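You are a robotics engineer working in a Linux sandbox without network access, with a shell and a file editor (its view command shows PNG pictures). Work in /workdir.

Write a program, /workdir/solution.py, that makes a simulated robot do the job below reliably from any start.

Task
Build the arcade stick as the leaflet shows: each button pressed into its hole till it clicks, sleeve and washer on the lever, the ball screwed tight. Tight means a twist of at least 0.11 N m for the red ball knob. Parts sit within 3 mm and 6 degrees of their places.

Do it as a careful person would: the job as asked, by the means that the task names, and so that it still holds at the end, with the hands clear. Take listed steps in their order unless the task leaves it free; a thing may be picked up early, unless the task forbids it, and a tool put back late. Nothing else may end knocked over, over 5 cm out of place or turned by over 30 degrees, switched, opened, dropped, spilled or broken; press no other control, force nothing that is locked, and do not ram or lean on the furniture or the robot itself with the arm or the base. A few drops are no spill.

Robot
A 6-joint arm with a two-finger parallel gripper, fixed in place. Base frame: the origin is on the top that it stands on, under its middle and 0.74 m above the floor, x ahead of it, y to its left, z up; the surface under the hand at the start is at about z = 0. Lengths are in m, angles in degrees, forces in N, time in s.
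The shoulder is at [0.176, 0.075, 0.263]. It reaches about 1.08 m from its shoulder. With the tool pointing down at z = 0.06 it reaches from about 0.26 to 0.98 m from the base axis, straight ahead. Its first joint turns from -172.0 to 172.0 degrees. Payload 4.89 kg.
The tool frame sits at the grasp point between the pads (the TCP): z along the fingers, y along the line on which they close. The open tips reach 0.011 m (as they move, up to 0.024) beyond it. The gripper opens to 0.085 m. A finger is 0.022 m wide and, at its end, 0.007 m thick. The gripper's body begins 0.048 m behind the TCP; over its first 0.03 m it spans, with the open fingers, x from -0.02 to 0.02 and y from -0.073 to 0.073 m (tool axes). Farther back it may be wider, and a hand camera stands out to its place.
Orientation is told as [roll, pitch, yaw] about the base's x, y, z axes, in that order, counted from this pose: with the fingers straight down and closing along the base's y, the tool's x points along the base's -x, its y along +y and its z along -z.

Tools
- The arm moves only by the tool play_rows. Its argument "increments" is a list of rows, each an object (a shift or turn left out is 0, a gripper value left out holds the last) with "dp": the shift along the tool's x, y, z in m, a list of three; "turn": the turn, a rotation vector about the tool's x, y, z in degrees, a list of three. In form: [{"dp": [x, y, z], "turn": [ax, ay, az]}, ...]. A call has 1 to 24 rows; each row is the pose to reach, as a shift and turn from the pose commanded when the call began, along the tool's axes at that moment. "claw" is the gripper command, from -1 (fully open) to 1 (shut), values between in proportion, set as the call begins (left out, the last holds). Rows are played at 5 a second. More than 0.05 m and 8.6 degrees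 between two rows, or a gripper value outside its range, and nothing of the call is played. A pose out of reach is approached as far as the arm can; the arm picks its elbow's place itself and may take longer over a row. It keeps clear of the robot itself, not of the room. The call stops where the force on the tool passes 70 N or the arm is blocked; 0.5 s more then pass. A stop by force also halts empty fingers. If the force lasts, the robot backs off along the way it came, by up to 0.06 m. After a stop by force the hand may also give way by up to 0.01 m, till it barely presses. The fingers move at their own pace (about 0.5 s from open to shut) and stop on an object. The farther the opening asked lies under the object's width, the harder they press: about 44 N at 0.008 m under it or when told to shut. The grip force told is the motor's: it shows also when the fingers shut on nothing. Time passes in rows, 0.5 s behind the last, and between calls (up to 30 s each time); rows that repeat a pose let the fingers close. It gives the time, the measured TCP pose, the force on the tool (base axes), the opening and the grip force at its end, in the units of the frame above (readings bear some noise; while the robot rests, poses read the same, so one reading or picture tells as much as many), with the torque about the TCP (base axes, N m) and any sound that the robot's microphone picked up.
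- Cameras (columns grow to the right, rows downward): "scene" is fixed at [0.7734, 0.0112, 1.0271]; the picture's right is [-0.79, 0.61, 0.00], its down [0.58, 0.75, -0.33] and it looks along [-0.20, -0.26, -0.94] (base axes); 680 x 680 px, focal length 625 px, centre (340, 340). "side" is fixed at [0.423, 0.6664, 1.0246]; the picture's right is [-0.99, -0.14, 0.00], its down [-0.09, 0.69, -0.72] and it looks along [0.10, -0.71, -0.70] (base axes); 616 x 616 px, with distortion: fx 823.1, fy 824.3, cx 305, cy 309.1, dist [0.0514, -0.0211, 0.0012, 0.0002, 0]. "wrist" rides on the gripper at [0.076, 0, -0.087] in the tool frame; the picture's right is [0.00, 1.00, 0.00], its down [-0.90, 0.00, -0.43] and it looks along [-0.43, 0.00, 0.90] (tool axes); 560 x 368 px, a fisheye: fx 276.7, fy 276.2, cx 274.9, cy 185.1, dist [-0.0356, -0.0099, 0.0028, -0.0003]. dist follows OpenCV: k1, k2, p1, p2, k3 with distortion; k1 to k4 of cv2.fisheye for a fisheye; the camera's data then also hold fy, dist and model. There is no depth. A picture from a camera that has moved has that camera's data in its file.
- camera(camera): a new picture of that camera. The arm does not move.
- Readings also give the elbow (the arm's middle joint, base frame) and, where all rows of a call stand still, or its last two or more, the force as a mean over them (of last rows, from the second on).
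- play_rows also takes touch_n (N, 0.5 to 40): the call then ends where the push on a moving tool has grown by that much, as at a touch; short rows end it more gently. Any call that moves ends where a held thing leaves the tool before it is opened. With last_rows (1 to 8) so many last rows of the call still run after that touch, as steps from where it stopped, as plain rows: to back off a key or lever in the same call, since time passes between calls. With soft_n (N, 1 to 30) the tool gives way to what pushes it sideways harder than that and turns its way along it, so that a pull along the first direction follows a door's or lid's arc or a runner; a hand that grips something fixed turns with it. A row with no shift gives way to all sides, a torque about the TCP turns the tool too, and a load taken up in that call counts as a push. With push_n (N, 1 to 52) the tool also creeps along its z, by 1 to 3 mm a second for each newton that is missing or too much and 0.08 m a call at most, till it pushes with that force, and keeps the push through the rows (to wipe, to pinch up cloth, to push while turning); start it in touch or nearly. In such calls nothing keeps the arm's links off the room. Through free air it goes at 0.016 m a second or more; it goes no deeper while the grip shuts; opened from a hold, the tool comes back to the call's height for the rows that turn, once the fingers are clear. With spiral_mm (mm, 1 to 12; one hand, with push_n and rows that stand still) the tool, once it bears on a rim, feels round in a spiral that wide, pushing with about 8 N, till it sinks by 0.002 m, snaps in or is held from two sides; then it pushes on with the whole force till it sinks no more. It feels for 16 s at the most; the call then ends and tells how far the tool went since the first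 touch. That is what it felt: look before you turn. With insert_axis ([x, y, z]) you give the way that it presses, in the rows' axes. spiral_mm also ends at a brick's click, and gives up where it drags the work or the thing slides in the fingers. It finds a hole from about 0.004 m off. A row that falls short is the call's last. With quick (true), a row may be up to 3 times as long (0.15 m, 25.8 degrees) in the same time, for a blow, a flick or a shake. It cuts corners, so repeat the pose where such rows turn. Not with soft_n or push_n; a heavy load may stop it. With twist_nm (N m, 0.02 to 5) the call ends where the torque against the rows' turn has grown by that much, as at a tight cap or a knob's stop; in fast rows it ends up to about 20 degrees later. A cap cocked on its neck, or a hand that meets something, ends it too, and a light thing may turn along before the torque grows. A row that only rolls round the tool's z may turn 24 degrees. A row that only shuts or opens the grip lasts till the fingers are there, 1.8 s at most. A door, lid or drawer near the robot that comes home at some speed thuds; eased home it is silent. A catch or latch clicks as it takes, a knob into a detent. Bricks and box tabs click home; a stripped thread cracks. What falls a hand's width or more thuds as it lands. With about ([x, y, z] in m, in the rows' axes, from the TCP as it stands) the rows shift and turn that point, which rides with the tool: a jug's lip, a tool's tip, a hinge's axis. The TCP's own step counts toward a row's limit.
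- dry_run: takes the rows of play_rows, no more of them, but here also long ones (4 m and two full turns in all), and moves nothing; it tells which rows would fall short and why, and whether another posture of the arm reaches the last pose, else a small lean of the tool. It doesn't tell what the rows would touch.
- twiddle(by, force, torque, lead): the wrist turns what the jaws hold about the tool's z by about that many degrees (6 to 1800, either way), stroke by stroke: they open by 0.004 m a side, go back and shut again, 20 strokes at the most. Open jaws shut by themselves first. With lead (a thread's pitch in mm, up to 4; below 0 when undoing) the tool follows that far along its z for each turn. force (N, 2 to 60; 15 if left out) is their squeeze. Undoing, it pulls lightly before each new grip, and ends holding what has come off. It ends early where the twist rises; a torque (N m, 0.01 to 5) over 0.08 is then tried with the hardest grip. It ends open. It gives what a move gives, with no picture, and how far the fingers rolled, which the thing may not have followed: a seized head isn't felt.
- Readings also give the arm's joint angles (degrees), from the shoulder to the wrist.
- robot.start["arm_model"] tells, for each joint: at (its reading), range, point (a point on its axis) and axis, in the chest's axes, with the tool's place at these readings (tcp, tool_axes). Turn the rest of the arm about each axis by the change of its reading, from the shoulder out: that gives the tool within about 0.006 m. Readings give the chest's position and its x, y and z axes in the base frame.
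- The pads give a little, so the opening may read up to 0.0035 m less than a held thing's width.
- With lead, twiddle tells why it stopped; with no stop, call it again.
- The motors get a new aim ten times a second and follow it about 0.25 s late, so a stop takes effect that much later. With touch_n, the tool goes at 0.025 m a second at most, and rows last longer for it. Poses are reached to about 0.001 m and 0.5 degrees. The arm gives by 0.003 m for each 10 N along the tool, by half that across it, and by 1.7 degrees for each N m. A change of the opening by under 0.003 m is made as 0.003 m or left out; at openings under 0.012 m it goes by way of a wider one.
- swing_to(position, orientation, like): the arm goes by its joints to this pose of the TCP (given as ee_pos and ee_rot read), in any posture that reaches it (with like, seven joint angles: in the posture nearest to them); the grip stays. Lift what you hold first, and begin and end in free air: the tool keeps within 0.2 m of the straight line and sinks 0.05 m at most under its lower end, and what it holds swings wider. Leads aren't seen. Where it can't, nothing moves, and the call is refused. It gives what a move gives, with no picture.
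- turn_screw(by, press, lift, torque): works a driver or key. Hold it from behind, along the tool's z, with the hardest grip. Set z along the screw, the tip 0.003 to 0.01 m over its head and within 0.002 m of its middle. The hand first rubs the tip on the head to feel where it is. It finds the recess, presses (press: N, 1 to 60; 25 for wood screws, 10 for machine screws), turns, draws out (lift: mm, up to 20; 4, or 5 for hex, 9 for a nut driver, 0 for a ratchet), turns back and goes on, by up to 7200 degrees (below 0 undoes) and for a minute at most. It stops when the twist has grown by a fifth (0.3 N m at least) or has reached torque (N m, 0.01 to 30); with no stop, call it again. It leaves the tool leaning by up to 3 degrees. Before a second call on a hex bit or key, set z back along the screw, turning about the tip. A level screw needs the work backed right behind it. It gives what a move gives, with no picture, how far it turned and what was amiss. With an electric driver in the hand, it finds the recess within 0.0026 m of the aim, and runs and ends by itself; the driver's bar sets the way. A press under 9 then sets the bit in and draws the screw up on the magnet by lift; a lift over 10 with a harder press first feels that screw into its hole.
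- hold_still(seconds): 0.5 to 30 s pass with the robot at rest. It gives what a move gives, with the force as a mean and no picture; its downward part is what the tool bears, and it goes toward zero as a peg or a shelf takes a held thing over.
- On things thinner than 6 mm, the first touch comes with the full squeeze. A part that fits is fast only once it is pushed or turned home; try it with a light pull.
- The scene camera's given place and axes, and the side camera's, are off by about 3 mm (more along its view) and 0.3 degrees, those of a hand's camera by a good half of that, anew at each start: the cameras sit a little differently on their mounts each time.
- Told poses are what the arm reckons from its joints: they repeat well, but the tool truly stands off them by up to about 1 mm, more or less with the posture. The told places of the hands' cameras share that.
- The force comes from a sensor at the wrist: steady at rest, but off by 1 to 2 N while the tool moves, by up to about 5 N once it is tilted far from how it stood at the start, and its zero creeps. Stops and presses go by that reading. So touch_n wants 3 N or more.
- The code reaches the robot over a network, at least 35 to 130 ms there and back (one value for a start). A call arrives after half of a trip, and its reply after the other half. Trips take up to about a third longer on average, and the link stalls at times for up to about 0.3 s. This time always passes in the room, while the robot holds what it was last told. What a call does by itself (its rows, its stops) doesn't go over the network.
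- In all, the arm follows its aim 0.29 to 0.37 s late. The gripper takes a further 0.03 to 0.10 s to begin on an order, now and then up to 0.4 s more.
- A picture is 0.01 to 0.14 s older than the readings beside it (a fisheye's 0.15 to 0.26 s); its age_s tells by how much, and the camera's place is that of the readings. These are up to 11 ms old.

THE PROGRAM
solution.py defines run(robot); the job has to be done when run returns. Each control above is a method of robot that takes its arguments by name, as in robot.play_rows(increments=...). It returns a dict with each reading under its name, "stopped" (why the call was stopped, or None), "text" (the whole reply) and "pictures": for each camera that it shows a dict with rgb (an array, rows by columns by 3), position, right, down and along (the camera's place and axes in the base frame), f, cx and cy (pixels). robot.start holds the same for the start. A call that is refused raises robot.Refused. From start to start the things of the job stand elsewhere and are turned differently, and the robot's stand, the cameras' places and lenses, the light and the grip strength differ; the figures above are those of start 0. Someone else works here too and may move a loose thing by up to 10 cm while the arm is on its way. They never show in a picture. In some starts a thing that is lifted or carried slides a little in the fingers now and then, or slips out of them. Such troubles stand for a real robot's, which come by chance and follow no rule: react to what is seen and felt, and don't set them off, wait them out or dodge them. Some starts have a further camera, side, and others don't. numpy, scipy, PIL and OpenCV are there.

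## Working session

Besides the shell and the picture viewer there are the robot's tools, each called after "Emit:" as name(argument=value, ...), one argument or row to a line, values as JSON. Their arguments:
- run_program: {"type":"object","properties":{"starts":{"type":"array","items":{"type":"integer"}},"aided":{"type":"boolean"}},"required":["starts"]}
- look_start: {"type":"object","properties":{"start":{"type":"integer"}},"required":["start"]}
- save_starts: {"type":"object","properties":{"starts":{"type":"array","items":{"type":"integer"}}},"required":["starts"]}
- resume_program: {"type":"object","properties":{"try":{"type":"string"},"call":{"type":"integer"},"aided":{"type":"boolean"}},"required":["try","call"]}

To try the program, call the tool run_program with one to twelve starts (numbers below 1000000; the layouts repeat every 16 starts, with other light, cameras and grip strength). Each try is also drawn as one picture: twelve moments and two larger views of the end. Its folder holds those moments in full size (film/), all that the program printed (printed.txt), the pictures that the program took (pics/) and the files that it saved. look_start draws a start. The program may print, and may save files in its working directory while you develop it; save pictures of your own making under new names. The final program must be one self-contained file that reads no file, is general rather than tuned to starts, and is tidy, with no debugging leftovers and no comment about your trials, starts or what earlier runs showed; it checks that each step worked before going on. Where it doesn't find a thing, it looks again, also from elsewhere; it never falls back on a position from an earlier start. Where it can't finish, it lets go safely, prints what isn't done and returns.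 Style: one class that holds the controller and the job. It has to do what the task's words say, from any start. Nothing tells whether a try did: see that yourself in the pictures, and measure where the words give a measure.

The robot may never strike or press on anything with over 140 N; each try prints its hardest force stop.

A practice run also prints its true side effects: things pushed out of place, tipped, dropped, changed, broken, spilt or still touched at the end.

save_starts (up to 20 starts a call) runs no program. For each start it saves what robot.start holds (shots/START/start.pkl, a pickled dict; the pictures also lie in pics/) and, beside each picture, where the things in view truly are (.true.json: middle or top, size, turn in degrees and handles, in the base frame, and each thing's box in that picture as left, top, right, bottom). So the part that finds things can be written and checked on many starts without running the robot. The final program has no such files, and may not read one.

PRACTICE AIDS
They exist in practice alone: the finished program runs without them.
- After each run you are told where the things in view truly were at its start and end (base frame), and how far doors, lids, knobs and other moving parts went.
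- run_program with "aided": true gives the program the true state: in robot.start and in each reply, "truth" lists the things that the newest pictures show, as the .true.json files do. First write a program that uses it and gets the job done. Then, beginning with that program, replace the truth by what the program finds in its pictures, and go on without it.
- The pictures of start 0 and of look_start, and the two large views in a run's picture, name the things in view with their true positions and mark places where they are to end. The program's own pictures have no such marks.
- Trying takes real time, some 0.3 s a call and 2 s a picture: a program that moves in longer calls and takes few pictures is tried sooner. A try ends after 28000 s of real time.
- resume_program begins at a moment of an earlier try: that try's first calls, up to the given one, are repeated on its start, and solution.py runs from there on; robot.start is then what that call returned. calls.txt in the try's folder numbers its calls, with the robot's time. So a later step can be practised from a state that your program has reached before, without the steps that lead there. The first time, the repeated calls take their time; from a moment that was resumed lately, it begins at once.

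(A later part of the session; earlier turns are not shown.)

```bash
cd /workdir && cat src/a_head.py src/c_motion.py
```

```text
"""Builds the arcade stick of the leaflet: ten buttons, then sleeve, washer and ball.

Lengths are in metres and angles in degrees. A pose is a position and a matrix whose
columns are its axes, both in the robot's base frame.
"""
import itertools
from contextlib import suppress
from functools import partial
from types import SimpleNamespace as Record

import cv2
import numpy as np
from scipy import ndimage
from scipy.optimize import least_squares
from scipy.spatial.transform import Rotation

MM = 0.001
X, Y, UP = np.eye(3)
DOWN = np.diag([-1.0, 1.0, -1.0])

# The kit. Places are told from the middle of the panel, with y towards the leaflet.
LEAFLET_PLAN = [
    ("white", 50, 70), ("orange", 90, 70),
    ("red", -8, 10), ("blue", 32, 24), ("yellow", 72, 24), ("green", 112, 18),
    ("yellow", -13, -31), ("green", 27, -17), ("red", 67, -17), ("blue", 107, -23),
]
HOLES = np.array([[x, y, 0] for _, x, y in LEAFLET_PLAN]) * MM
HOLE_RADII = np.array([12.5] * 2 + [15.5] * 8) * MM
LEVER = np.array([-88, -5, 0]) * MM
STEPS = [(name, hole) for (name, _, _), hole in zip(LEAFLET_PLAN, HOLES)]
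STEPS += [(name, LEVER) for name in ("sleeve", "washer", "ball")]
THREAD_PITCH, THREAD_TURNS = 1 * MM, 6
TIGHT = 0.2  # N m, well over the 0.11 that the task asks for
HARDEST_PRESS = 56  # N
LEVER_HEIGHT, RING_RADIUS = 33 * MM, 30 * MM
SLEEVE_SNAG = 22 * MM  # the height of the lever's shoulder, on which the sleeve may hang
LABEL = np.array([[-136, -85.5], [-46, -85.5], [-58, -68.3], [-136, -68.3]]) * MM
BOARD_TOP, PANEL_TOP = 9 * MM, 64 * MM
CASE_HALF = np.array([145, 95, 27.5]) * MM
BOARD_HALF = np.array([320, 155, 4.5]) * MM
SHEET_HALF = np.array([210, 150, 2]) * MM
SHEET_LEAN = 61.0
SHEET_DRAWINGS = np.array([[[-160, 105], [-85, 92], [-100, 42], [-177, 60]],
                           [[-41, -59], [57, -75], [45, -135], [-55, -112]],
                           [[77, -66], [189, -66], [189, -135], [77, -135]]]) * MM
BOARD_BEHIND, SHEET_BEHIND = 50 * MM, 306 * MM
PEG_SEAT = 17 * MM
# Told from the board's middle: its pegs, and the walls beside and behind the table.
PEGS = np.array([[-200, 35, 0], [-200, 100, 0], [262, 35, 0]]) * MM
PEG_RADII = np.array([9, 4.5, 4.5]) * MM
WALLS = [-0.665 * X, 0.4 * Y]


def make_shape(pieces, hold, depth, tilts, entry, seat):
    """A turned part, from convex pieces of (height, radius) in mm about its middle.

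    The pads take it at the height `hold`, that is `depth` behind their tips. `tilts` are the
    angles off upright at which it stands, lies and, less often, rests in other ways. Its
    middle is `entry` over the panel where it begins to fit, and `seat` once it is home.
    """
    pieces = [np.array(piece) * MM for piece in pieces]
    half, radius = np.vstack(pieces).max(axis=0)
    return Record(pieces=pieces, half=half, radius=radius, hold=hold * MM, depth=depth * MM,
                  tilts=tilts, entry=entry * MM, seat=seat * MM)


def button_shape(rim):
    return make_shape([[(-16, rim - 3.7), (-14.5, rim - 2.2), (6, rim - 2.2)],
                       [(6, rim), (10, rim), (11, rim - 1)],
                       [(11, rim - 4.1), (13.5, rim - 4.1), (15.3, rim - 6.7), (16, 2)]],
                      8, 7, (0, 83, 25, 55, 108, 130, 153, 180), 16, -6)


BUTTON, SMALL_BUTTON = button_shape(16.8), button_shape(13.8)
SLEEVE = make_shape([[(-11.5, 7), (11.5, 7)]], 8.5, 10.5, (0, 90, 55), 44.5, 11.5)
WASHER = make_shape([[(-1.2, 19), (1.2, 19)]], 0, 5, (0, 14, 28, 45), 24.2, 1.2)
BALL = make_shape([[(17.5 * np.cos(a), 17.5 * np.sin(a)) for a in np.radians(np.linspace(0, 153, 14))]],
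                  0, 11, (0,), 48.6, 39.8)
SHAPES = {"red": BUTTON, "blue": BUTTON, "yellow": BUTTON, "green": BUTTON, "orange": SMALL_BUTTON,
          "white": SMALL_BUTTON, "sleeve": SLEEVE, "washer": WASHER, "ball": BALL}
KIN = {**{name: name for name in SHAPES}, "ball": "red", "sleeve": "white"}  # alike from afar
CELL = 2.5 * MM
SURVEYS = [[(-0.25, 0.07), (-0.25, -0.2), (0.25, -0.2), (0.25, 0.07), (0, 0.1)],
           [(-0.33, 0.22), (-0.46, -0.05), (-0.3, -0.34), (0, -0.28), (0.3, -0.34), (0.46, -0.05),
            (0.33, 0.22), (0.12, 0.06), (-0.12, 0.06)]]
BORES = {"sleeve": 4.8 * MM, "washer": 8.2 * MM}
# Middle hue, half width of the hues and least saturation.
HUES = {"red": (357, 14, 0.42), "ball": (357, 14, 0.42), "orange": (27, 11, 0.56),
        "yellow": (57, 12, 0.5), "green": (145, 17, 0.42), "blue": (228, 11, 0.52)}
COLOUR_AXES = np.array([[0.33, 0.33, 0.33], [1.8, -1.8, 0], [1, 1, -2]], np.float32).T

# The arm, its stand and its hand.
SHOULDER = np.array([0.06, 0.0, 0.263])
UPPER_ARM, FOREARM, WRIST_SIDE, WRIST_NECK, HAND = 0.425, 0.392, 0.134, 0.1, 0.2421
JOINT_LOW = np.array([-169, -70, 8, -60, 22, -174])
JOINT_HIGH = np.array([169, 110, 162, 210, 158, 174])
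STAND_MIDDLE, STAND_HALF = np.array([0.012, -0.045, 0.085]), np.array([0.15, 0.178, 0.017])
POLE = np.array([-0.085, -0.168, 0.6])
LENS = np.array([0.076, 0.0, -0.087])
FULL_GAP = 0.085
# Where the pads may take a part: how far behind their tips, and how far beside their middle.
PINCHES = np.array([(11, 0), (7.5, 3), (5, 3), (3, 7), (3, 8.5), (3, -4), (3, -8), (1.5, 0)]) * MM
# How much wider than a part the fingers open, and how far they keep from other things.
ROOMY, NARROW, BRUSHING = np.array([(11, 0.7), (6, 0.7), (4, -1)]) * MM
BERTHS = (0.022, 0.008)  # kept from all things on the way: as a rule, and at the least


def turn(axis, angle):
    """The rotation by an angle about an axis; a stack of them for many angles."""
    return Rotation.from_rotvec(np.multiply.outer(np.radians(angle), axis)).as_matrix()


def unit(vectors):
    return vectors / (np.linalg.norm(vectors, axis=-1, keepdims=True) + 1e-12)


def angle_between(a, b):
    return np.degrees(np.arccos(np.clip(np.sum(unit(a) * unit(b), axis=-1), -1, 1)))


def bearing(vector):
    return np.degrees(np.arctan2(vector[1], vector[0]))


def frame_along(axis):
    """The frame that the shortest turn gives whose z is the axis."""
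    hinge = np.cross(UP, axis)
    return turn(unit(hinge) if np.linalg.norm(hinge) > 1e-9 else X, angle_between(UP, axis))


def circle(radius, count):
    angles = np.arange(count) * 2 * np.pi / count
    return radius * np.stack([np.cos(angles), np.sin(angles), 0 * angles], axis=1)


def corners(low, high):
    return np.array(list(itertools.product(*zip(low, high))))


# ---------------------------------------------------------------- the arm's geometry

def solve_arm(position, axes, spare=5):
    """Joint angles for tool poses, elbow up; NaN where a joint has less than `spare` left."""
    wrist = position - HAND * axes[..., 2] - SHOULDER
    with np.errstate(invalid="ignore", divide="ignore"):
        heading = (np.arctan2(wrist[..., 1], wrist[..., 0])
                   - np.arcsin(WRIST_SIDE / np.hypot(wrist[..., 0], wrist[..., 1])))
        ahead = np.stack([np.cos(heading), np.sin(heading), 0 * heading], axis=-1)
        side = np.cross(UP, ahead)
        neck = unit(np.cross(axes[..., 2], side))
        end = wrist - WRIST_NECK * neck
        out, rise = np.sum(end * ahead, axis=-1), end[..., 2]
        elbow = np.arccos((out ** 2 + rise ** 2 - UPPER_ARM ** 2 - FOREARM ** 2)
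                          / (2 * UPPER_ARM * FOREARM))
        lift = np.arctan2(out, rise) - np.arctan2(FOREARM * np.sin(elbow),
                                                  UPPER_ARM + FOREARM * np.cos(elbow))
        pitch = lift + elbow - np.arctan2(-neck[..., 2], np.sum(neck * ahead, axis=-1))
        swing = np.arccos(np.sum(axes[..., 2] * side, axis=-1))
        roll = np.arctan2(np.sum(axes[..., 1] * neck, axis=-1), -np.sum(axes[..., 0] * neck, axis=-1))
    joints = np.degrees(np.stack([heading, lift, elbow, pitch, swing, roll], axis=-1))
    allowed = (joints >= JOINT_LOW + spare) & (joints <= JOINT_HIGH - spare)
    return np.where(allowed.all(axis=-1, keepdims=True), joints, np.nan)


def arm_chain(joints):
    """The tool's poses for rows of joint angles, and the centres of balls that cover the links.

    Six balls are on the upper arm, then seven on the forearm and the rest on the wrist.
    """
    heading, lift, elbow, pitch, swing, roll = np.radians(joints).T[..., None]
    ahead = np.cos(heading) * X + np.sin(heading) * Y
    side = np.cross(UP, ahead)
    knee = SHOULDER + UPPER_ARM * (np.sin(lift) * ahead + np.cos(lift) * UP)
    end = knee + FOREARM * (np.sin(lift + elbow) * ahead + np.cos(lift + elbow) * UP)
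    neck = np.cos(lift + elbow - pitch) * ahead - np.sin(lift + elbow - pitch) * UP
    z = np.cos(swing) * side + np.sin(swing) * np.cross(side, neck)
    x = -np.cos(roll) * neck - np.sin(roll) * np.cross(z, neck)
    wrist = end + WRIST_SIDE * side + WRIST_NECK * neck
    links = list(np.linspace(SHOULDER, knee, 6) + WRIST_SIDE * side)
    links += [end + share * (knee - end) for share in np.linspace(0.12, 0.9, 7)]
    links += [end + offset * side for offset in (-0.012, 0.04, 0.09)]
    links += [wrist - offset * neck for offset in (0.12, 0.06)] + [wrist - 0.02 * z, wrist + 0.03 * z]
    return wrist + HAND * z, np.stack([x, np.cross(z, x), z], axis=-1), np.stack(links, axis=1)


def tip_reach(gap):
    """How far the fingertips stand beyond the grasp point at an opening."""
    return np.interp(gap, [0, 0.014, 0.034, 0.05, 0.07, 0.085],
                     [0.024, 0.0242, 0.0232, 0.021, 0.0163, 0.011])


def hand_balls(gap):
    """Balls (x, y, z, radius in tool axes) that cover the gripper and its camera."""
    tip, pad = tip_reach(gap), gap / 2
    finger = [(x, pad + y, tip - back, 0.0015) for x in (-0.01, -0.005, 0, 0.005, 0.01)
              for y in (0.001, 0.006) for back in (0.001, 0.007, 0.013)]
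    finger += [(x, pad + radius, tip - back, radius + 0.001) for x in (-0.007, 0.007)
               for back, radius in ((0.02, 0.004), (0.027, 0.006), (0.035, 0.007))]
    knuckle, root = np.array([pad + 0.02, tip - 0.052]), np.array([0.052 + 0.1 * gap, -0.075])
    finger += [(x, *(knuckle + share * (root - knuckle)), 0.014)
               for x in (-0.007, 0.007) for share in (0, 0.33, 0.67, 1)]
    finger += [(x, pad + 0.007, tip - 0.046, 0.009) for x in (-0.012, 0.012)]
    finger += [(0, pad / 2 + 0.012, -0.05, 0.022), (0, 0.04, -0.088, 0.025)]
    body = [(0, 0, z, 0.044) for z in (-0.105, -0.135, -0.17)]
    body += [(0.081, y, -0.102, 0.027) for y in (-0.01, 0.01)] + [(0.055, 0, -0.125, 0.028)]
    body += [(-0.046, 0, z, 0.028) for z in (-0.098, -0.124)]
    return np.vstack([finger, np.array(finger) * [1, -1, 1, 1], body])


def solid_distance(solid, points):
    """Signed distance to a box (three half sizes) or a cylinder (radius and half length)."""
    local = np.abs((points - solid.centre) @ solid.axes)
    if len(solid.half) == 2:
        local = np.stack([np.hypot(local[..., 0], local[..., 1]), local[..., 2]], axis=-1)
    beyond = local - solid.half
    return np.linalg.norm(np.maximum(beyond, 0), axis=-1) + np.minimum(beyond.max(axis=-1), 0)


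def make_solid(centre, axes, *half):
    return Record(centre=np.asarray(centre, float), axes=axes, half=np.array(half))


def make_part(name, centre, axis=UP, score=0.0, doubtful=False):
    return Record(name=name, shape=SHAPES[name], centre=np.asarray(centre, float), axis=axis,
                  score=score, doubtful=doubtful)


def is_upright(part):
    return angle_between(part.axis, UP) < 10


def apart(part, other):
    return np.linalg.norm((part.centre - other.centre)[:2])


def part_solid(part):
    return make_solid(part.centre, frame_along(part.axis), part.shape.radius, part.shape.half)


def rest_height(shape, axis):
    """How high a part's middle is above the surface on which it rests with this axis."""
    heights, radii = np.vstack(shape.pieces).T
    return np.max(radii * np.hypot(axis[0], axis[1]) - heights * axis[2])


class ArcadeBuilder:
    """The controller and the job. A RuntimeError ends one attempt at a step, not the job."""

    def __init__(self, robot):
        self.robot = robot
        self.sounds = ""
        self.read(robot.start)
        self.aim, self.aim_axes = self.position, self.axes
        self.case = self.board = self.sheet = None
        self.done = 0  # steps of the leaflet
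        self.walls, self.loose = [], []
        self.load = None  # the held part, in tool axes
        self.failed_grasps, self.used_spots = [], []
        self.lens_error, self.scene_error = np.zeros(6), np.zeros(3)

    # ------------------------------------------------------------ what is in the way

    def on_case(self, place, height=0.0):
        """The base-frame point at a height over a place on the panel."""
        return self.case.centre + self.case.axes @ place + (CASE_HALF[2] + height) * UP

    def mounted(self):
        return [make_part(name, self.on_case(place, SHAPES[name].seat)) for name, place in STEPS[:self.done]]

    def missing(self, like):
        """The names of the parts not yet mounted that look like a given one."""
        return [name for name, _ in STEPS[self.done:] if KIN[name] == KIN[like]]

    def held(self):
        return make_part(self.load.name, self.position + self.axes @ self.load.centre, self.axes @ self.load.axis)

    def hold(self, part):
        self.load = make_part(part.name, (part.centre - self.position) @ self.axes, part.axis @ self.axes)

    def fixtures(self):
        """The table, the robot's stand and the large things of the job."""
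        solids = [make_solid(-UP, np.eye(3), 3, 3, 1), make_solid(STAND_MIDDLE, np.eye(3), *STAND_HALF),
                  make_solid(POLE, np.eye(3), 0.04, 0.5),
                  make_solid(SHOULDER * [1, 1, 0], np.eye(3), 0.085, 0.34)]
        if self.case:
            level = self.sheet.axes @ turn(X, -SHEET_LEAN)
            foot = make_solid(self.sheet.centre * [1, 1, 0] + level[:, 1] * 0.03, level, 0.213, 0.095, 3 * MM)
            solids += [self.case, self.board, self.sheet, foot,
                       make_solid(self.on_case(LEVER), np.eye(3), 3 * MM, LEVER_HEIGHT)]
            solids += [make_solid(self.board.centre + self.board.axes @ peg, np.eye(3), radius, 17 * MM)
                       for peg, radius in zip(PEGS, PEG_RADII)]
        return solids

    def obstacles(self, but=None):
        solids = self.fixtures() + self.walls
        solids += [part_solid(part) for part in self.loose if part is not but and not part.doubtful]
        for part in self.mounted():
            solids += [make_solid(part.centre, np.eye(3), *np.abs(piece).max(axis=0)[::-1])
                       for piece in part.shape.pieces[-2:]]
        return solids

    def floor(self, points):
        """The height of the surface under points: the table, the board or the panel."""
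        heights = np.zeros(np.shape(points)[:-1])
        for solid, top in ((self.board, BOARD_TOP), (self.case, PANEL_TOP)):
            local = np.abs((points - solid.centre) @ solid.axes)
            heights = np.where(np.all(local[..., :2] < solid.half[:2], axis=-1), top, heights)
        return heights

    @staticmethod
< truncated lines 311-336 >
...M)).sum(axis=1)
            effort = np.abs(joints[valid] - self.joints) @ [0.01, 0.01, 0.01, 0.01, 0.01, 0.012]
            costs[valid] = np.where(spare.min(axis=1) > 0, crowding + effort, np.inf)
        return costs

    # ------------------------------------------------------------ moving

    def read(self, reply):
        self.position = np.array(reply["ee_pos"], float)
        self.axes = Rotation.from_euler("xyz", reply["ee_rot"], degrees=True).as_matrix() @ DOWN
        self.joints = np.delete(np.array(reply["joint angles"], float), 2)
        self.gap, self.gripping = reply["finger_gap"], reply["grasp_force"] > 1.5
        self.force = np.array(reply.get("mean force", reply["wrist_force"]), float)
        self.moment = np.array(reply["moment"], float)
        self.sounds += str(reply.get("heard", ""))
        return reply

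    def rest(self, seconds=0.5):
        self.read(self.robot.hold_still(seconds=seconds))

    def rows(self, poses):
        return [{"dp": (self.aim_axes.T @ (position - self.aim)).tolist(),
                 "turn": Rotation.from_matrix(self.aim_axes.T @ axes).as_rotvec(degrees=True).tolist()}
                for position, axes in poses]

    def play(self, poses, **options):
        """Leads the tool through poses; gives the reason if it was stopped on the way."""
        for first in range(0, len(poses), 20):
            batch = poses[first:first + 20]
            stopped = self.read(self.robot.play_rows(increments=self.rows(batch), **options))["stopped"]
            if stopped:
                self.aim, self.aim_axes = self.position, self.axes
                return stopped
            self.aim, self.aim_axes = batch[-1]
        return None

    def line(self, position, axes=None, speed=0.1, **options):
        """Moves the tool along a straight line."""
        twist = Rotation.from_matrix(self.aim_axes.T @ (self.aim_axes if axes is None else axes))
        count = int(max(np.linalg.norm(position - self.aim) * 5 / speed,
                        np.degrees(twist.magnitude()) / 6)) + 1
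        return self.play([(self.aim + share * (position - self.aim),
                           self.aim_axes @ Rotation.from_rotvec(share * twist.as_rotvec()).as_matrix())
                          for share in np.arange(1, count + 1) / count], **options)

    def settle(self, position, axes, within=0.35 * MM):
        """Nudges the aim in free air till the measured pose is the wanted one."""
        for _ in range(4):
            askew = np.degrees(Rotation.from_matrix(self.axes.T @ axes).magnitude())
            if np.linalg.norm((self.position - position) * [1, 1, 0.5]) < within and askew < 0.7:
                break
            self.aim, self.aim_axes = self.position, self.axes
            self.line(position, axes, speed=0.05)

    def set_gap(self, gap):
        self.play([(self.aim, self.aim_axes)], claw=float(np.clip(1 - 2 * gap / FULL_GAP, -1, 1)))

    def roll_to(self, angle, step, sink=0.0, **options):
        """Turns the last joint towards an angle, by `step` a row, sinking by `sink` for each full turn."""
        by = np.clip(angle - self.joints[5], -23 * step, 23 * step)
        count = int(abs(by) / step) + 1
        rows = [{"turn": [0, 0, float(part)], "dp": [0, 0, float(sink * part / 360)]}
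                for part in by * np.arange(1, count + 1) / count]
        stopped = self.read(self.robot.play_rows(increments=rows, **options))["stopped"]
        self.aim, self.aim_axes = self.position, self.axes
        return stopped

    @staticmethod
    def raised(joints, height):
        """Joint angles with the tool lifted to a height, and drawn in or out if it has to be."""
        (position,), (axes,), _ = arm_chain(joints[None])
        outward = unit((position - SHOULDER) * [1, 1, 0])
        for shift in (0, -0.02, 0.02, -0.05, 0.05, -0.1, 0.1, -0.2):
            lifted = solve_arm(position + max(0, height - position[2]) * UP + shift * outward, axes, 0)
            if np.isfinite(lifted[0]):
                return lifted
        return joints

    @staticmethod
    def righted(joints, height):
        """Joint angles with the tool at a height over its place, pointing down; NaN if out of reach."""
        place = arm_chain(joints[None])[0][0] * [1, 1, 0]
        return np.r_[solve_arm(place + height * UP, turn(UP, joints[0]) @ DOWN, 0)[:5], joints[5]]

    def rise(self, height):
        (position,), (axes,), _ = arm_chain(self.raised(self.joints, height)[None])
        self.line(position, axes)

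    def routes(self, goal):
        """Ways to a posture as lists of postures, the short and low ones first."""
        yield [self.joints, goal]
        for height in (0.11, 0.14, 0.17, 0.21, 0.26, 0.33):
            first, last = self.raised(self.joints, height), self.raised(goal, height)
            yield [self.joints, first, last, goal]
            between = [self.righted(first, height), self.righted(last, height)]
            if np.isfinite(between).all():
                yield [self.joints, first, *between, last, goal]
        for height, share in itertools.product((0.0, 0.15, 0.25), (0.5, 0, 1)):
            middle = self.joints + share * (goal - self.joints)
            middle[1:5] = 5, 105, 110, 90
            yield [self.joints, self.raised(self.joints, height), middle, self.raised(goal, height), goal]

    def clear_route(self, goal, gap, berth):
        """The first route that keeps its distance from all things, or None."""
        unseen_parts = make_solid(-UP, np.eye(3), 3, 3, 1 + BOARD_TOP + 2 * BUTTON.half)
        solids = self.obstacles() + [unseen_parts]
        for route in self.routes(goal):
            path = np.vstack([np.linspace(a, b, int(np.abs(b - a).max() / 1.5) + 2)
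                              for a, b in zip(route, route[1:])])
            room = self.clearances(path, max(self.gap, gap or 0), solids, self.load)
            places, needed = arm_chain(path)[0], berth
            for end in (0, -1):
                away = np.linalg.norm(places - places[end], axis=1, keepdims=True)
                needed = np.minimum(needed, room[end] - 0.3 * np.abs(room[end]) + 0.15 * away)
            if np.all(room >= needed):
                return route
        return None

    def travel(self, position, axes, gap=None):
        """Takes the tool through free air to a pose, and sets the opening on the way if asked."""
        goal = solve_arm(position, axes, 0)
        routes = (self.clear_route(goal, gap, berth) for berth in BERTHS if np.isfinite(goal[0]))
        route = next(filter(None, routes), None)
        if not route:
            raise RuntimeError("there is no clear way")
        poses, stride = [], 0.025 if self.load else 0.04
        for a, b in zip(route, route[1:]):
            places, frames, _ = arm_chain(np.linspace(a, b, 200))
            turns = Rotation.from_matrix(frames[:-1].transpose(0, 2, 1) @ frames[1:]).magnitude()
            steps = np.linalg.norm(np.diff(places, axis=0), axis=1)
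            progress = np.r_[0, np.cumsum(np.maximum(steps / stride, np.degrees(turns) / 7))]
            marks = np.linspace(0, progress[-1], int(progress[-1]) + 2)[1:]
            shares = np.r_[np.interp(marks, progress, np.linspace(0, 1, 200)), 1]
            poses += zip(*arm_chain(a + shares[:, None] * (b - a))[:2])
        self.aim, self.aim_axes = (self.aim + self.position) / 2, self.axes
        stopped = self.play(poses, **({} if gap is None else {"claw": 1 - 2 * gap / FULL_GAP}))
        if stopped or np.linalg.norm(self.position - position) > 6 * MM:
            self.aim, self.aim_axes = self.position, self.axes
            raise RuntimeError(stopped or "the arm fell short")

    def cheapest(self, positions, axes, costs, gap, trouble):
        """The index of the cheapest tool pose to which there is a clear way."""
        for berth, index in itertools.product(BERTHS, np.argsort(costs)[:25]):
            goal = solve_arm(positions[index], axes[index], 0)
            if np.isfinite(costs[index] + goal[0]) and self.clear_route(goal, gap, berth):
                return index
        raise RuntimeError(trouble)

    def upright_poses(self, position, gap, room):
        """Tool poses at one position that point straight down, and their costs."""
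        axes = turn(UP, np.arange(0, 360, 30)) @ DOWN
        positions = np.tile(position, (len(axes), 1))
        return positions, axes, self.pose_costs(positions, axes, gap, self.fixtures() + self.walls, room)

    def face(self, target, distance, elevation=80, others=(), gap=0.06):
        """Brings the hand camera to look at a point, from a side unlike the directions `others`."""
        leans = [np.eye(3)] + [turn(hinge, tilt) for hinge in circle(1, 8) for tilt in (14, 28, 42)]
        frames = np.array([lean @ yaw @ DOWN for lean in leans for yaw in turn(UP, np.arange(0, 360, 30))])
        axes, squints = np.repeat(frames, 3, axis=0), np.tile([6, 19, 30], len(frames))
        sights = np.einsum("nij,nj->ni", axes, turn(Y, -squints) @ UP)
        positions = target - distance * sights - axes @ LENS
        costs = self.pose_costs(positions, axes, gap, self.obstacles(), 0.014)
        costs += 0.3 * np.abs(90 - angle_between(-sights, UP) - elevation)
        costs += 0.1 * angle_between(axes[..., 2], -UP) + 6 * (squints > 20) * (elevation > 30)
        beams = target - np.linspace(0.02, distance, 16)[:, None, None] * sights
        for solid in self.fixtures()[1:]:
            if solid is not self.board and solid.half.max() > 0.05:
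                costs += 1500 * np.maximum(0, 0.022 - solid_distance(solid, beams).min(axis=0))
        for other in others:
            costs += 0.7 * np.maximum(0, 55 - angle_between(sights, other))
        best = self.cheapest(positions, axes, costs, gap, "there is no place to look from")
        self.travel(positions[best], axes[best], gap)
        return sights[best]

    @staticmethod
    def grasps(part):
        """Ways to take a part: tool position and axes, the part's upper end, its width and a cost.

        It is best taken across, from its top; if it lies, then so that it can be stood up.
        """
        shape, standing = part.shape, is_upright(part)
        slants = np.arange(-48, 49, 6) if standing else np.arange(-175, 183, 7)
        either_end = shape is SLEEVE and not standing
        holds = [(abs(slant), DOWN @ turn(Y, slant), share * shape.hold, 2 * shape.radius)
                 for slant in slants for share in ((1, 0.6, 0.2) if either_end else (1,))]
        if not standing:
            barrels = [2 * piece[:, 1].max() for piece in shape.pieces[:-2]]
            holds += [(150 + slant / 5, lean, -8 * MM, barrel) for slant, lean, _, _ in holds for barrel in barrels]
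            holds += [(180, DOWN @ endwise, 0, 2 * shape.half) for endwise in turn(X, [90, -90])]
        for top in (part.axis, -part.axis) if either_end else (part.axis,):
            frames = frame_along(top) @ turn(UP, np.arange(0, 360, 15))
            for frame, (slant, lean, height, width) in itertools.product(frames, holds):
                axes, tip = frame @ lean, tip_reach(width)
                tilt = angle_between(axes[:, 2], -UP)
                for depth, aside in PINCHES if tilt < 56 and abs(axes[2, 1]) < 0.45 else ():
                    depth = min(depth, shape.depth)
                    offset = height * top - axes @ [aside if axes[2, 0] < 0 else -aside, 0, tip - depth]
                    lowest = (offset + tip * axes[:, 2]) @ top - 0.011 * abs(axes[:, 0] @ top)
                    can_stand = slant <= 56 and lowest + rest_height(shape, UP) > 2.5 * MM
                    cost = (max(slant, 0 if standing else 38) + (slant > 3) * (40 if can_stand else 100)
                            + 0.1 * tilt + 60 * abs(axes[2, 1]) + 4000 * (shape.depth - depth) + 500 * abs(aside))
                    yield part.centre + offset, axes, top, width, cost

    def plan_grasp(self, part, slack, room):
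        """The best grasp that has so much room, with the fingers opened wider than the part by `slack`."""
        positions, axes, tops, widths, costs = map(np.array, zip(*self.grasps(part)))
        sink = max(0, self.floor(part.centre) + 3 * MM - part.centre[2]) if part.shape is WASHER else 0
        positions, solids = positions + sink * UP, self.obstacles(but=part)
        for failed in self.failed_grasps:
            alike = np.abs(np.sum(axes * failed.axes, axis=1)).min(axis=1) > 0.95
            costs += 200 * alike * (np.linalg.norm(positions - failed.position, axis=1) < 4 * MM)
        approach = [(0, 0)] + [(back * MM, slack) for back in (0, 4, 8, 16, 36)]
        for width, (back, spare) in itertools.product(set(widths), approach):
            left = np.isfinite(costs) & (widths == width)
            costs[left] += self.pose_costs(positions[left] - back * axes[left, :, 2], axes[left],
                                           width + spare, solids, room) / 3
        best = self.cheapest(positions - 0.036 * axes[..., 2], axes, costs, widths.max() + slack,
                             "it cannot be grasped there")
        return Record(part=part, position=positions[best], axes=axes[best], top=tops[best],
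                      width=widths[best], gap=widths[best] + slack, sink=sink)

    def plan_release(self, choices, gap, to_screw=False):
        """The best tool pose for the load, out of choices of (its centre, its tilt, a cost)."""
        level = frame_along(DOWN @ self.load.axis)
        hinge = unit(np.cross(UP, level[:, 2]))
        poses = [(centre - axes @ self.load.centre, axes, cost + 0.2 * angle_between(axes[:, 2], -UP))
                 for centre, tilt, cost in choices
                 for axes in turn(UP, np.arange(0, 360, 15)) @ self.case.axes @ turn(hinge, tilt) @ level.T @ DOWN
                 if angle_between(axes[:, 2], -UP) < 62]
        if not poses:
            raise RuntimeError("it is held the wrong way")
        positions, axes, costs = map(np.array, zip(*poses))
        if to_screw:
            costs += 0.2 * np.nan_to_num(np.abs(solve_arm(positions, axes)[:, 5] + 135))
        tops = axes @ self.load.axis
        lying = angle_between(tops, UP) > 60
        if lying.any():  # there has to be room for the leaning grasp that stands it up
            leaning = turn(UP, bearing(tops[lying].T)) @ turn(Y, 48) @ DOWN
            above = (positions + axes @ self.load.centre)[lying] - 0.045 * leaning[..., 2]
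            costs[lying] += np.minimum(self.pose_costs(above, leaning, gap, self.obstacles(), 5 * MM), 150)
        for back, opening in ((0, self.gap), (0, gap), (0.036, gap)):
            left = np.isfinite(costs)
            costs[left] += 0.5 * self.pose_costs(positions[left] - back * axes[left, :, 2], axes[left],
                                                 opening, self.obstacles(), 1.2 * MM)
        best = self.cheapest(positions + 0.045 * UP, axes, costs, None, "there is no room for the hand")
        return positions[best], axes[best]
```

```bash
cd /workdir && cat src/e_job.py
```

```text
    # ------------------------------------------------------------ handling the parts

    def choose_grasp(self, part):
        """A grasp of a part or, if there is no room for one, of a neighbour that is in the way."""
        for margins in (ROOMY, NARROW):
            with suppress(RuntimeError):
                return self.plan_grasp(part, *margins)
            self.loose = [other for other in self.loose if other.score > 0.35 and self.missing(other.name)]
        for guess in [other for other in self.loose if 0 < apart(other, part) < 0.07]:
            with suppress(RuntimeError):
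                neighbour = self.inspect(guess)
                if neighbour:
                    return self.plan_grasp(neighbour, *NARROW)
        return self.plan_grasp(part, *BRUSHING)

    def pinch_flat(self, grasp):
        """Takes the washer off a surface with the very tips, lightly: a firm grip would squeeze it out."""
        self.set_gap(grasp.width + 3 * MM)
        self.line(self.aim - (grasp.sink + MM) * UP, speed=0.002, touch_n=3)
        for squeeze in np.arange(0.7, 2.3, 0.3) * MM:
            self.set_gap(grasp.width - squeeze)
            if self.gripping:
                break
            self.set_gap(grasp.width + 3 * MM)

    def pick(self, wanted):
        """Takes a located part and lifts it clear; says whether it then sits as it should."""
        grasp = self.choose_grasp(wanted)
        part, back = grasp.part, -grasp.axes[:, 2]
        self.failed_grasps.append(grasp)
        self.travel(grasp.position + 0.036 * back, grasp.axes, grasp.gap)
        seen = fit_part([self.view()], part, np.eye(6)[:2] * 2 * MM, (4, 3, 2))
        if seen.score < min(0.35, part.score / 2):
            raise RuntimeError("it has moved")
        position = grasp.position + seen.centre - part.centre
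        self.line(position + 0.022 * back, speed=0.05)
        self.settle(position + 0.022 * back, grasp.axes, 0.6 * MM)
        self.line(self.aim - 0.022 * back, speed=0.02, touch_n=6)
        if (self.position - position) @ back > 3 * MM:
            raise RuntimeError("the fingers met something")
        if grasp.sink:
            self.pinch_flat(grasp)
        else:
            self.set_gap(grasp.width - 6 * MM)
        if not self.gripping or abs(self.gap - grasp.width) > 2.5 * MM:
            self.set_gap(grasp.gap)
            raise RuntimeError("the fingers did not get it")
        seen.centre -= grasp.axes[:, 1] * ((seen.centre - self.position) @ grasp.axes[:, 1])
        self.hold(make_part(part.name, seen.centre, grasp.top))
        self.loose, self.failed_grasps = [other for other in self.loose if other is not part], []
        lifted = [self.aim + share * 0.015 * UP for share in (0.2, 0.5, 1)]
        lifted += [lifted[-1] + share * 0.026 * back for share in (0.5, 1, 1)]
        stopped = self.play([(point, self.aim_axes) for point in lifted])
        if stopped:
            raise RuntimeError(stopped)
        return self.track_load(self.view()) and part is wanted

    def let_go(self, gap):
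        self.set_gap(gap)
        self.load = None
        self.line(self.aim - 0.03 * self.aim_axes[:, 2], speed=0.06)

    def free_spots(self):
        """Level, roomy places from which a part can be taken again from above, with a cost each."""
        grid = itertools.product(np.arange(-0.3, 0.301, 0.015), np.arange(-0.255, 0.121, 0.015), [0])
        spots = self.board.centre + np.array(list(grid)) @ self.board.axes.T
        spots[:, 2] = self.floor(spots)
        level = np.ptp(self.floor(spots[:, None] + circle(0.035, 8)), axis=1) == 0
        reach = np.linalg.norm((spots - SHOULDER)[:, :2], axis=1)
        costs = 600 * np.maximum(0, np.abs(reach - 0.58) - 0.16) + 40 * np.linalg.norm(spots - self.position, axis=1)
        for solid in self.obstacles()[1:]:
            if solid is not self.board:
                room = solid_distance(solid, spots + 0.015 * UP)
                level &= room > 0.03
                costs += 900 * np.maximum(0, (0.11 if solid.half.max() > 0.05 else 0.07) - room)
        costs += sum(25 * (np.linalg.norm(spots - used, axis=1) < 0.06) for used in self.used_spots[1:])
        chosen = []
        while level.any() and len(chosen) < 8:
            index = np.argmin(np.where(level, costs, np.inf))
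            level &= np.linalg.norm(spots - spots[index], axis=1) > 0.045
            if np.isfinite(self.upright_poses(spots[index] + 0.07 * UP, self.gap, BERTHS[0])[2]).any():
                chosen.append((spots[index], costs[index]))
        return chosen

    def set_down(self):
        """Puts the load on a free spot, as upright as the grasp allows."""
        shape, gap = self.load.shape, self.gap + 10 * MM
        ways = [(tilt, 0, 4 * tilt) for tilt in ((0, 12, 45, 85, 125) if shape is BALL else shape.tilts[:2])]
        ways += [(0, 2 * MM, 200), (angle_between(self.load.axis, -UP), 8 * MM, 2000)]

        def plan(spots):
            return self.plan_release([(spot + (rest_height(shape, turn(X, tilt) @ UP) + above) * UP, tilt, cost + extra)
                                      for spot, cost in spots for tilt, above, extra in ways], gap)

        for _ in range(3):
            position, axes = plan(self.free_spots())
            self.travel(position + 0.04 * UP, axes)
            view, spot = self.view(), np.r_[self.held().centre[:2], self.floor(self.held().centre)]
            if not self.track_load(view):
                position, axes = plan([(spot, 0)])
            self.take_stock([hidden(view, piece_points(self.held()))], spot, (0.07, 0.07))
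            if all(apart(part, self.held()) > 0.045 for part in self.loose):
                break
        self.travel(position + 0.025 * UP, axes)
        if not self.line(position + 6 * MM * UP, speed=0.025, touch_n=6):
            self.line(position - 6 * MM * UP, speed=0.005, touch_n=3)
        self.loose.append(self.held())
        self.loose[-1].score = 2.0
        self.used_spots.append(spot)
        self.let_go(gap)

    def bring(self, name, place):
        """Brings a part to its place, setting it down for a better grasp as often as needed."""
        for handling in range(7):
            part = self.locate(name)
            sure = part.shape is not BALL or self.find_flat(part) or handling > 0
            ready = sure and (is_upright(part) or part.shape is WASHER)
            if self.pick(part) and ready and angle_between(self.load.axis, -UP) < 10 and self.insert(place):
                return
            self.set_down()
        raise RuntimeError("it does not go in")

    def insert(self, place):
        """Leads the load into its hole or onto the lever, as deep as it goes; says whether it went in."""
        shape, gap = self.load.shape, self.gap + 5 * MM
        deepest = shape.entry - 5 * MM if shape is BALL else shape.seat + 1.5 * MM
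        heights = np.arange(deepest, shape.entry - 4.9 * MM, 1.5 * MM)
        self.loose = [part for part in self.loose if part.centre[2] < PANEL_TOP]

        def plan():
            position, axes = self.plan_release([(self.on_case(place, height), 0, 3000 * height)
                                                for height in heights], gap, shape is BALL)
            depth = PANEL_TOP + shape.entry - (position + axes @ self.load.centre)[2]
            return position + depth * UP, axes, depth

        for aside in np.array([0, 0, 1.3, -1.3, 2.6, -2.6]) * MM:
            entry, axes, depth = plan()
            self.travel(entry + 0.03 * UP, axes)
            view = self.view()
            if not self.track_load(view):
                return False
            self.track_case(view, place)
            entry, axes, depth = plan()
            if np.hypot(*(entry - self.position)[:2]) > 6 * MM or angle_between(axes[:, 0], self.axes[:, 0]) > 20:
                continue
            entry += aside * axes[:, 0]
            if not self.line(entry + 5 * MM * UP, axes, speed=0.025, touch_n=8):
                self.settle(entry + 5 * MM * UP, axes)
                start, unloaded = self.aim - 5 * MM * UP, self.force[2]
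                if not self.line(start - 4 * MM * UP, speed=0.008, touch_n=4):
                    self.line(start - depth * UP, speed=0.012, touch_n=5)
                sunk = entry[2] - self.position[2]
                if sunk > -0.5 * MM and self.start_thread(unloaded) if shape is BALL else sunk > 2.5 * MM:
                    return True
            self.line(entry + 0.014 * UP, speed=0.04)
        return False

    def start_thread(self, unloaded):
        """Gives the ball its first turn on the lever; says whether it then withstands a light pull."""
        pivot, sweep = self.held().centre, min(JOINT_HIGH[5] - 12 - self.joints[5], 300)
        self.play([(pivot + turn(UP, -angle) @ (self.aim - pivot) - (0.5 * MM + THREAD_PITCH * angle / 360) * UP,
                    turn(UP, -angle) @ self.aim_axes) for angle in np.arange(0, sweep, 8)], twist_nm=0.3)
        seated = self.position
        self.line(seated + 2.5 * MM * UP, speed=0.005)
        self.rest()
        pull = unloaded - self.force[2]
        self.line(seated, speed=0.005)
        return pull > 2.5

    # ------------------------------------------------------------ the job

    def straight(self):
        """The tool's axes, turned so that it points straight down."""
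        return frame_along(-self.axes[:, 2]).T @ self.axes

    def press_button(self, name, place):
        """Presses on the button in its hole with shut fingers, harder and harder till it clicks."""
        axes, top = self.straight(), self.on_case(place, SHAPES[name].seat + SHAPES[name].half + tip_reach(0))
        self.travel(top + 0.018 * UP, axes)
        self.set_gap(0)
        if self.line(top + 4 * MM * UP, speed=0.025, touch_n=8):
            raise RuntimeError("it sits askew in its hole")
        unloaded = self.force[2]
        for depth in np.arange(1, 24, 2.5) * MM:
            stopped = self.line(top - depth * UP, speed=0.008)
            if stopped or "snap" in self.sounds or self.force[2] - unloaded > HARDEST_PRESS - 6:
                break
        proud = self.position[2] - top[2]
        self.line(top + 0.02 * UP, speed=0.05)
        if "snap" not in self.sounds or proud > 2 * MM:
            raise RuntimeError("it did not click")

    def feel_sleeve(self, name, place):
        """Does by touch what `sight_in_place` does, since the sleeve hardly shows on the pale panel."""
        width, wide, found = 2 * SLEEVE.radius, 0.04, (None, None)
        above = self.on_case(place, 0.06 + tip_reach(width))
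        positions, axes, costs = self.upright_poses(above, wide, BERTHS[1])
        self.travel(above, axes[self.cheapest(positions, axes, costs, wide, "the lever is out of reach")], wide)
        for height in (SLEEVE_SNAG, 0):
            if self.line(self.on_case(place, height + 8 * MM + tip_reach(width)), speed=0.025, touch_n=6):
                break
            self.set_gap(width - 2 * MM)
            felt = self.gripping and abs(self.gap - width) < 2 * MM
            self.set_gap(wide)
            if felt:
                found = make_part(name, self.on_case(place, SLEEVE.seat + height)), height
                break
        self.line(above, speed=0.06)
        return found

    def twist(self):
        self.rest()
        return self.moment[2]

    def screw_ball(self, height):
        """Screws the ball down, stroke by stroke, from a height over its seat till it is tight."""
        wide, narrow, last = 2 * BALL.radius + 11 * MM, 2 * BALL.radius - 7 * MM, JOINT_HIGH[5] - 12

        def grip_point():
            return self.on_case(LEVER, BALL.seat + max(height, 0) + tip_reach(2 * BALL.radius) - BALL.depth)

        if not self.load:
            self.travel(grip_point() + 0.04 * UP, self.straight(), wide)
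            self.line(grip_point(), speed=0.025, touch_n=6)
        self.load = None
        for _ in range(THREAD_TURNS + 6):
            self.set_gap(wide)
            self.roll_to(-last, 22)
            self.settle(grip_point(), self.straight())
            unloaded = self.twist()
            self.set_gap(narrow)
            if abs(self.gap - 2 * BALL.radius) > 3 * MM:
                raise RuntimeError("it is not on the lever")
            stopped = None
            while not stopped and self.joints[5] < last - 5:
                before = self.joints[5]
                stopped = self.roll_to(last, 18 if height > 1.2 * THREAD_PITCH else 6, THREAD_PITCH, twist_nm=0.15)
                height -= THREAD_PITCH * (self.joints[5] - before) / 360
            for nudge in range(9 if stopped else 0):
                if self.twist() - unloaded > TIGHT:
                    self.let_go(wide)
                    return
                if nudge == 4:
                    self.set_gap(0)
                self.roll_to(min(self.joints[5] + 3, last + 10), 2)
        self.let_go(wide)
        raise RuntimeError("it does not get tight")

    def mount(self, name, place, again):
        """One attempt at one step. A later attempt first finds out how far the last one got."""
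        shape, check = SHAPES[name], self.feel_sleeve if name == "sleeve" else self.sight_in_place
        part, height = check(name, place) if again else (None, None)
        if part and name in BORES and height > 2 * MM and not (self.pick(part) and self.insert(place)):
            raise RuntimeError("it does not go down the lever")
        if part and shape.seat < 0 and height > 3.5 * MM:
            self.loose.append(make_part(name, part.centre, score=2.0))
            part = None
        if not part:
            self.sounds, height = "", (THREAD_TURNS - 1) * THREAD_PITCH
            self.bring(name, place)
        if shape is BALL:
            self.screw_ball(height)
        elif self.load:
            self.let_go(self.gap + 5 * MM)
        if shape.seat < 0:
            self.press_button(name, place)
            return
        part, height = check(name, place)
        if not part or height > 2 * MM:
            raise RuntimeError("it is not home")

    def recover(self):
        """Backs away after a failed attempt; puts down what the hand holds, or looks where it fell."""
        self.rest()
        self.aim, self.aim_axes = self.position, self.axes
        away = self.aim - 0.03 * self.axes[:, 2] + 0.01 * UP
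        if self.position[2] < 0.16 and np.isfinite(solve_arm(away, self.axes, -3)[0]):
            if self.line(away, speed=0.025, touch_n=7) and self.load:
                self.let_go(self.gap + 10 * MM)
        if self.load and self.gripping:
            self.set_down()
        elif self.load:
            lost, self.load = self.held(), None
            self.survey([((lost.centre - self.board.centre) @ self.board.axes)[:2]])
            lost.centre[2] = self.floor(lost.centre) + 0.015
            self.loose.append(make_part(lost.name, lost.centre, doubtful=True))

    def retire(self):
        """Leaves the hand empty and clear of the work."""
        try:
            self.recover()
        except RuntimeError:
            if self.load:
                self.line(self.aim * [1, 1, 0], speed=0.008, touch_n=4)
                self.let_go(self.gap + 10 * MM)
        self.rise(0.25)

    def persist(self, task, action, attempts):
        """Tries an action till it works; says whether it did."""
        for attempt in range(attempts):
            try:
                if attempt:
                    self.recover()
                action(attempt > 0)
                return True
            except (RuntimeError, ValueError, self.robot.Refused) as trouble:
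                print(f"{task}: {trouble}.")
        return False

    def build(self):
        if self.persist("Finding the kit", lambda again: self.find_work(), 3):
            for name, place in STEPS[self.done:]:
                if not self.persist(f"Step {self.done + 1} ({name})", partial(self.mount, name, place), 10):
                    break
                self.done, self.used_spots = self.done + 1, []
        self.persist("Letting go", lambda again: self.retire(), 2)
        left = [name for name, _ in STEPS[self.done:]]
        print("Not done: " + ", ".join(left) + "." if left else "The arcade stick is built.")


def run(robot):
    ArcadeBuilder(robot).build()
```

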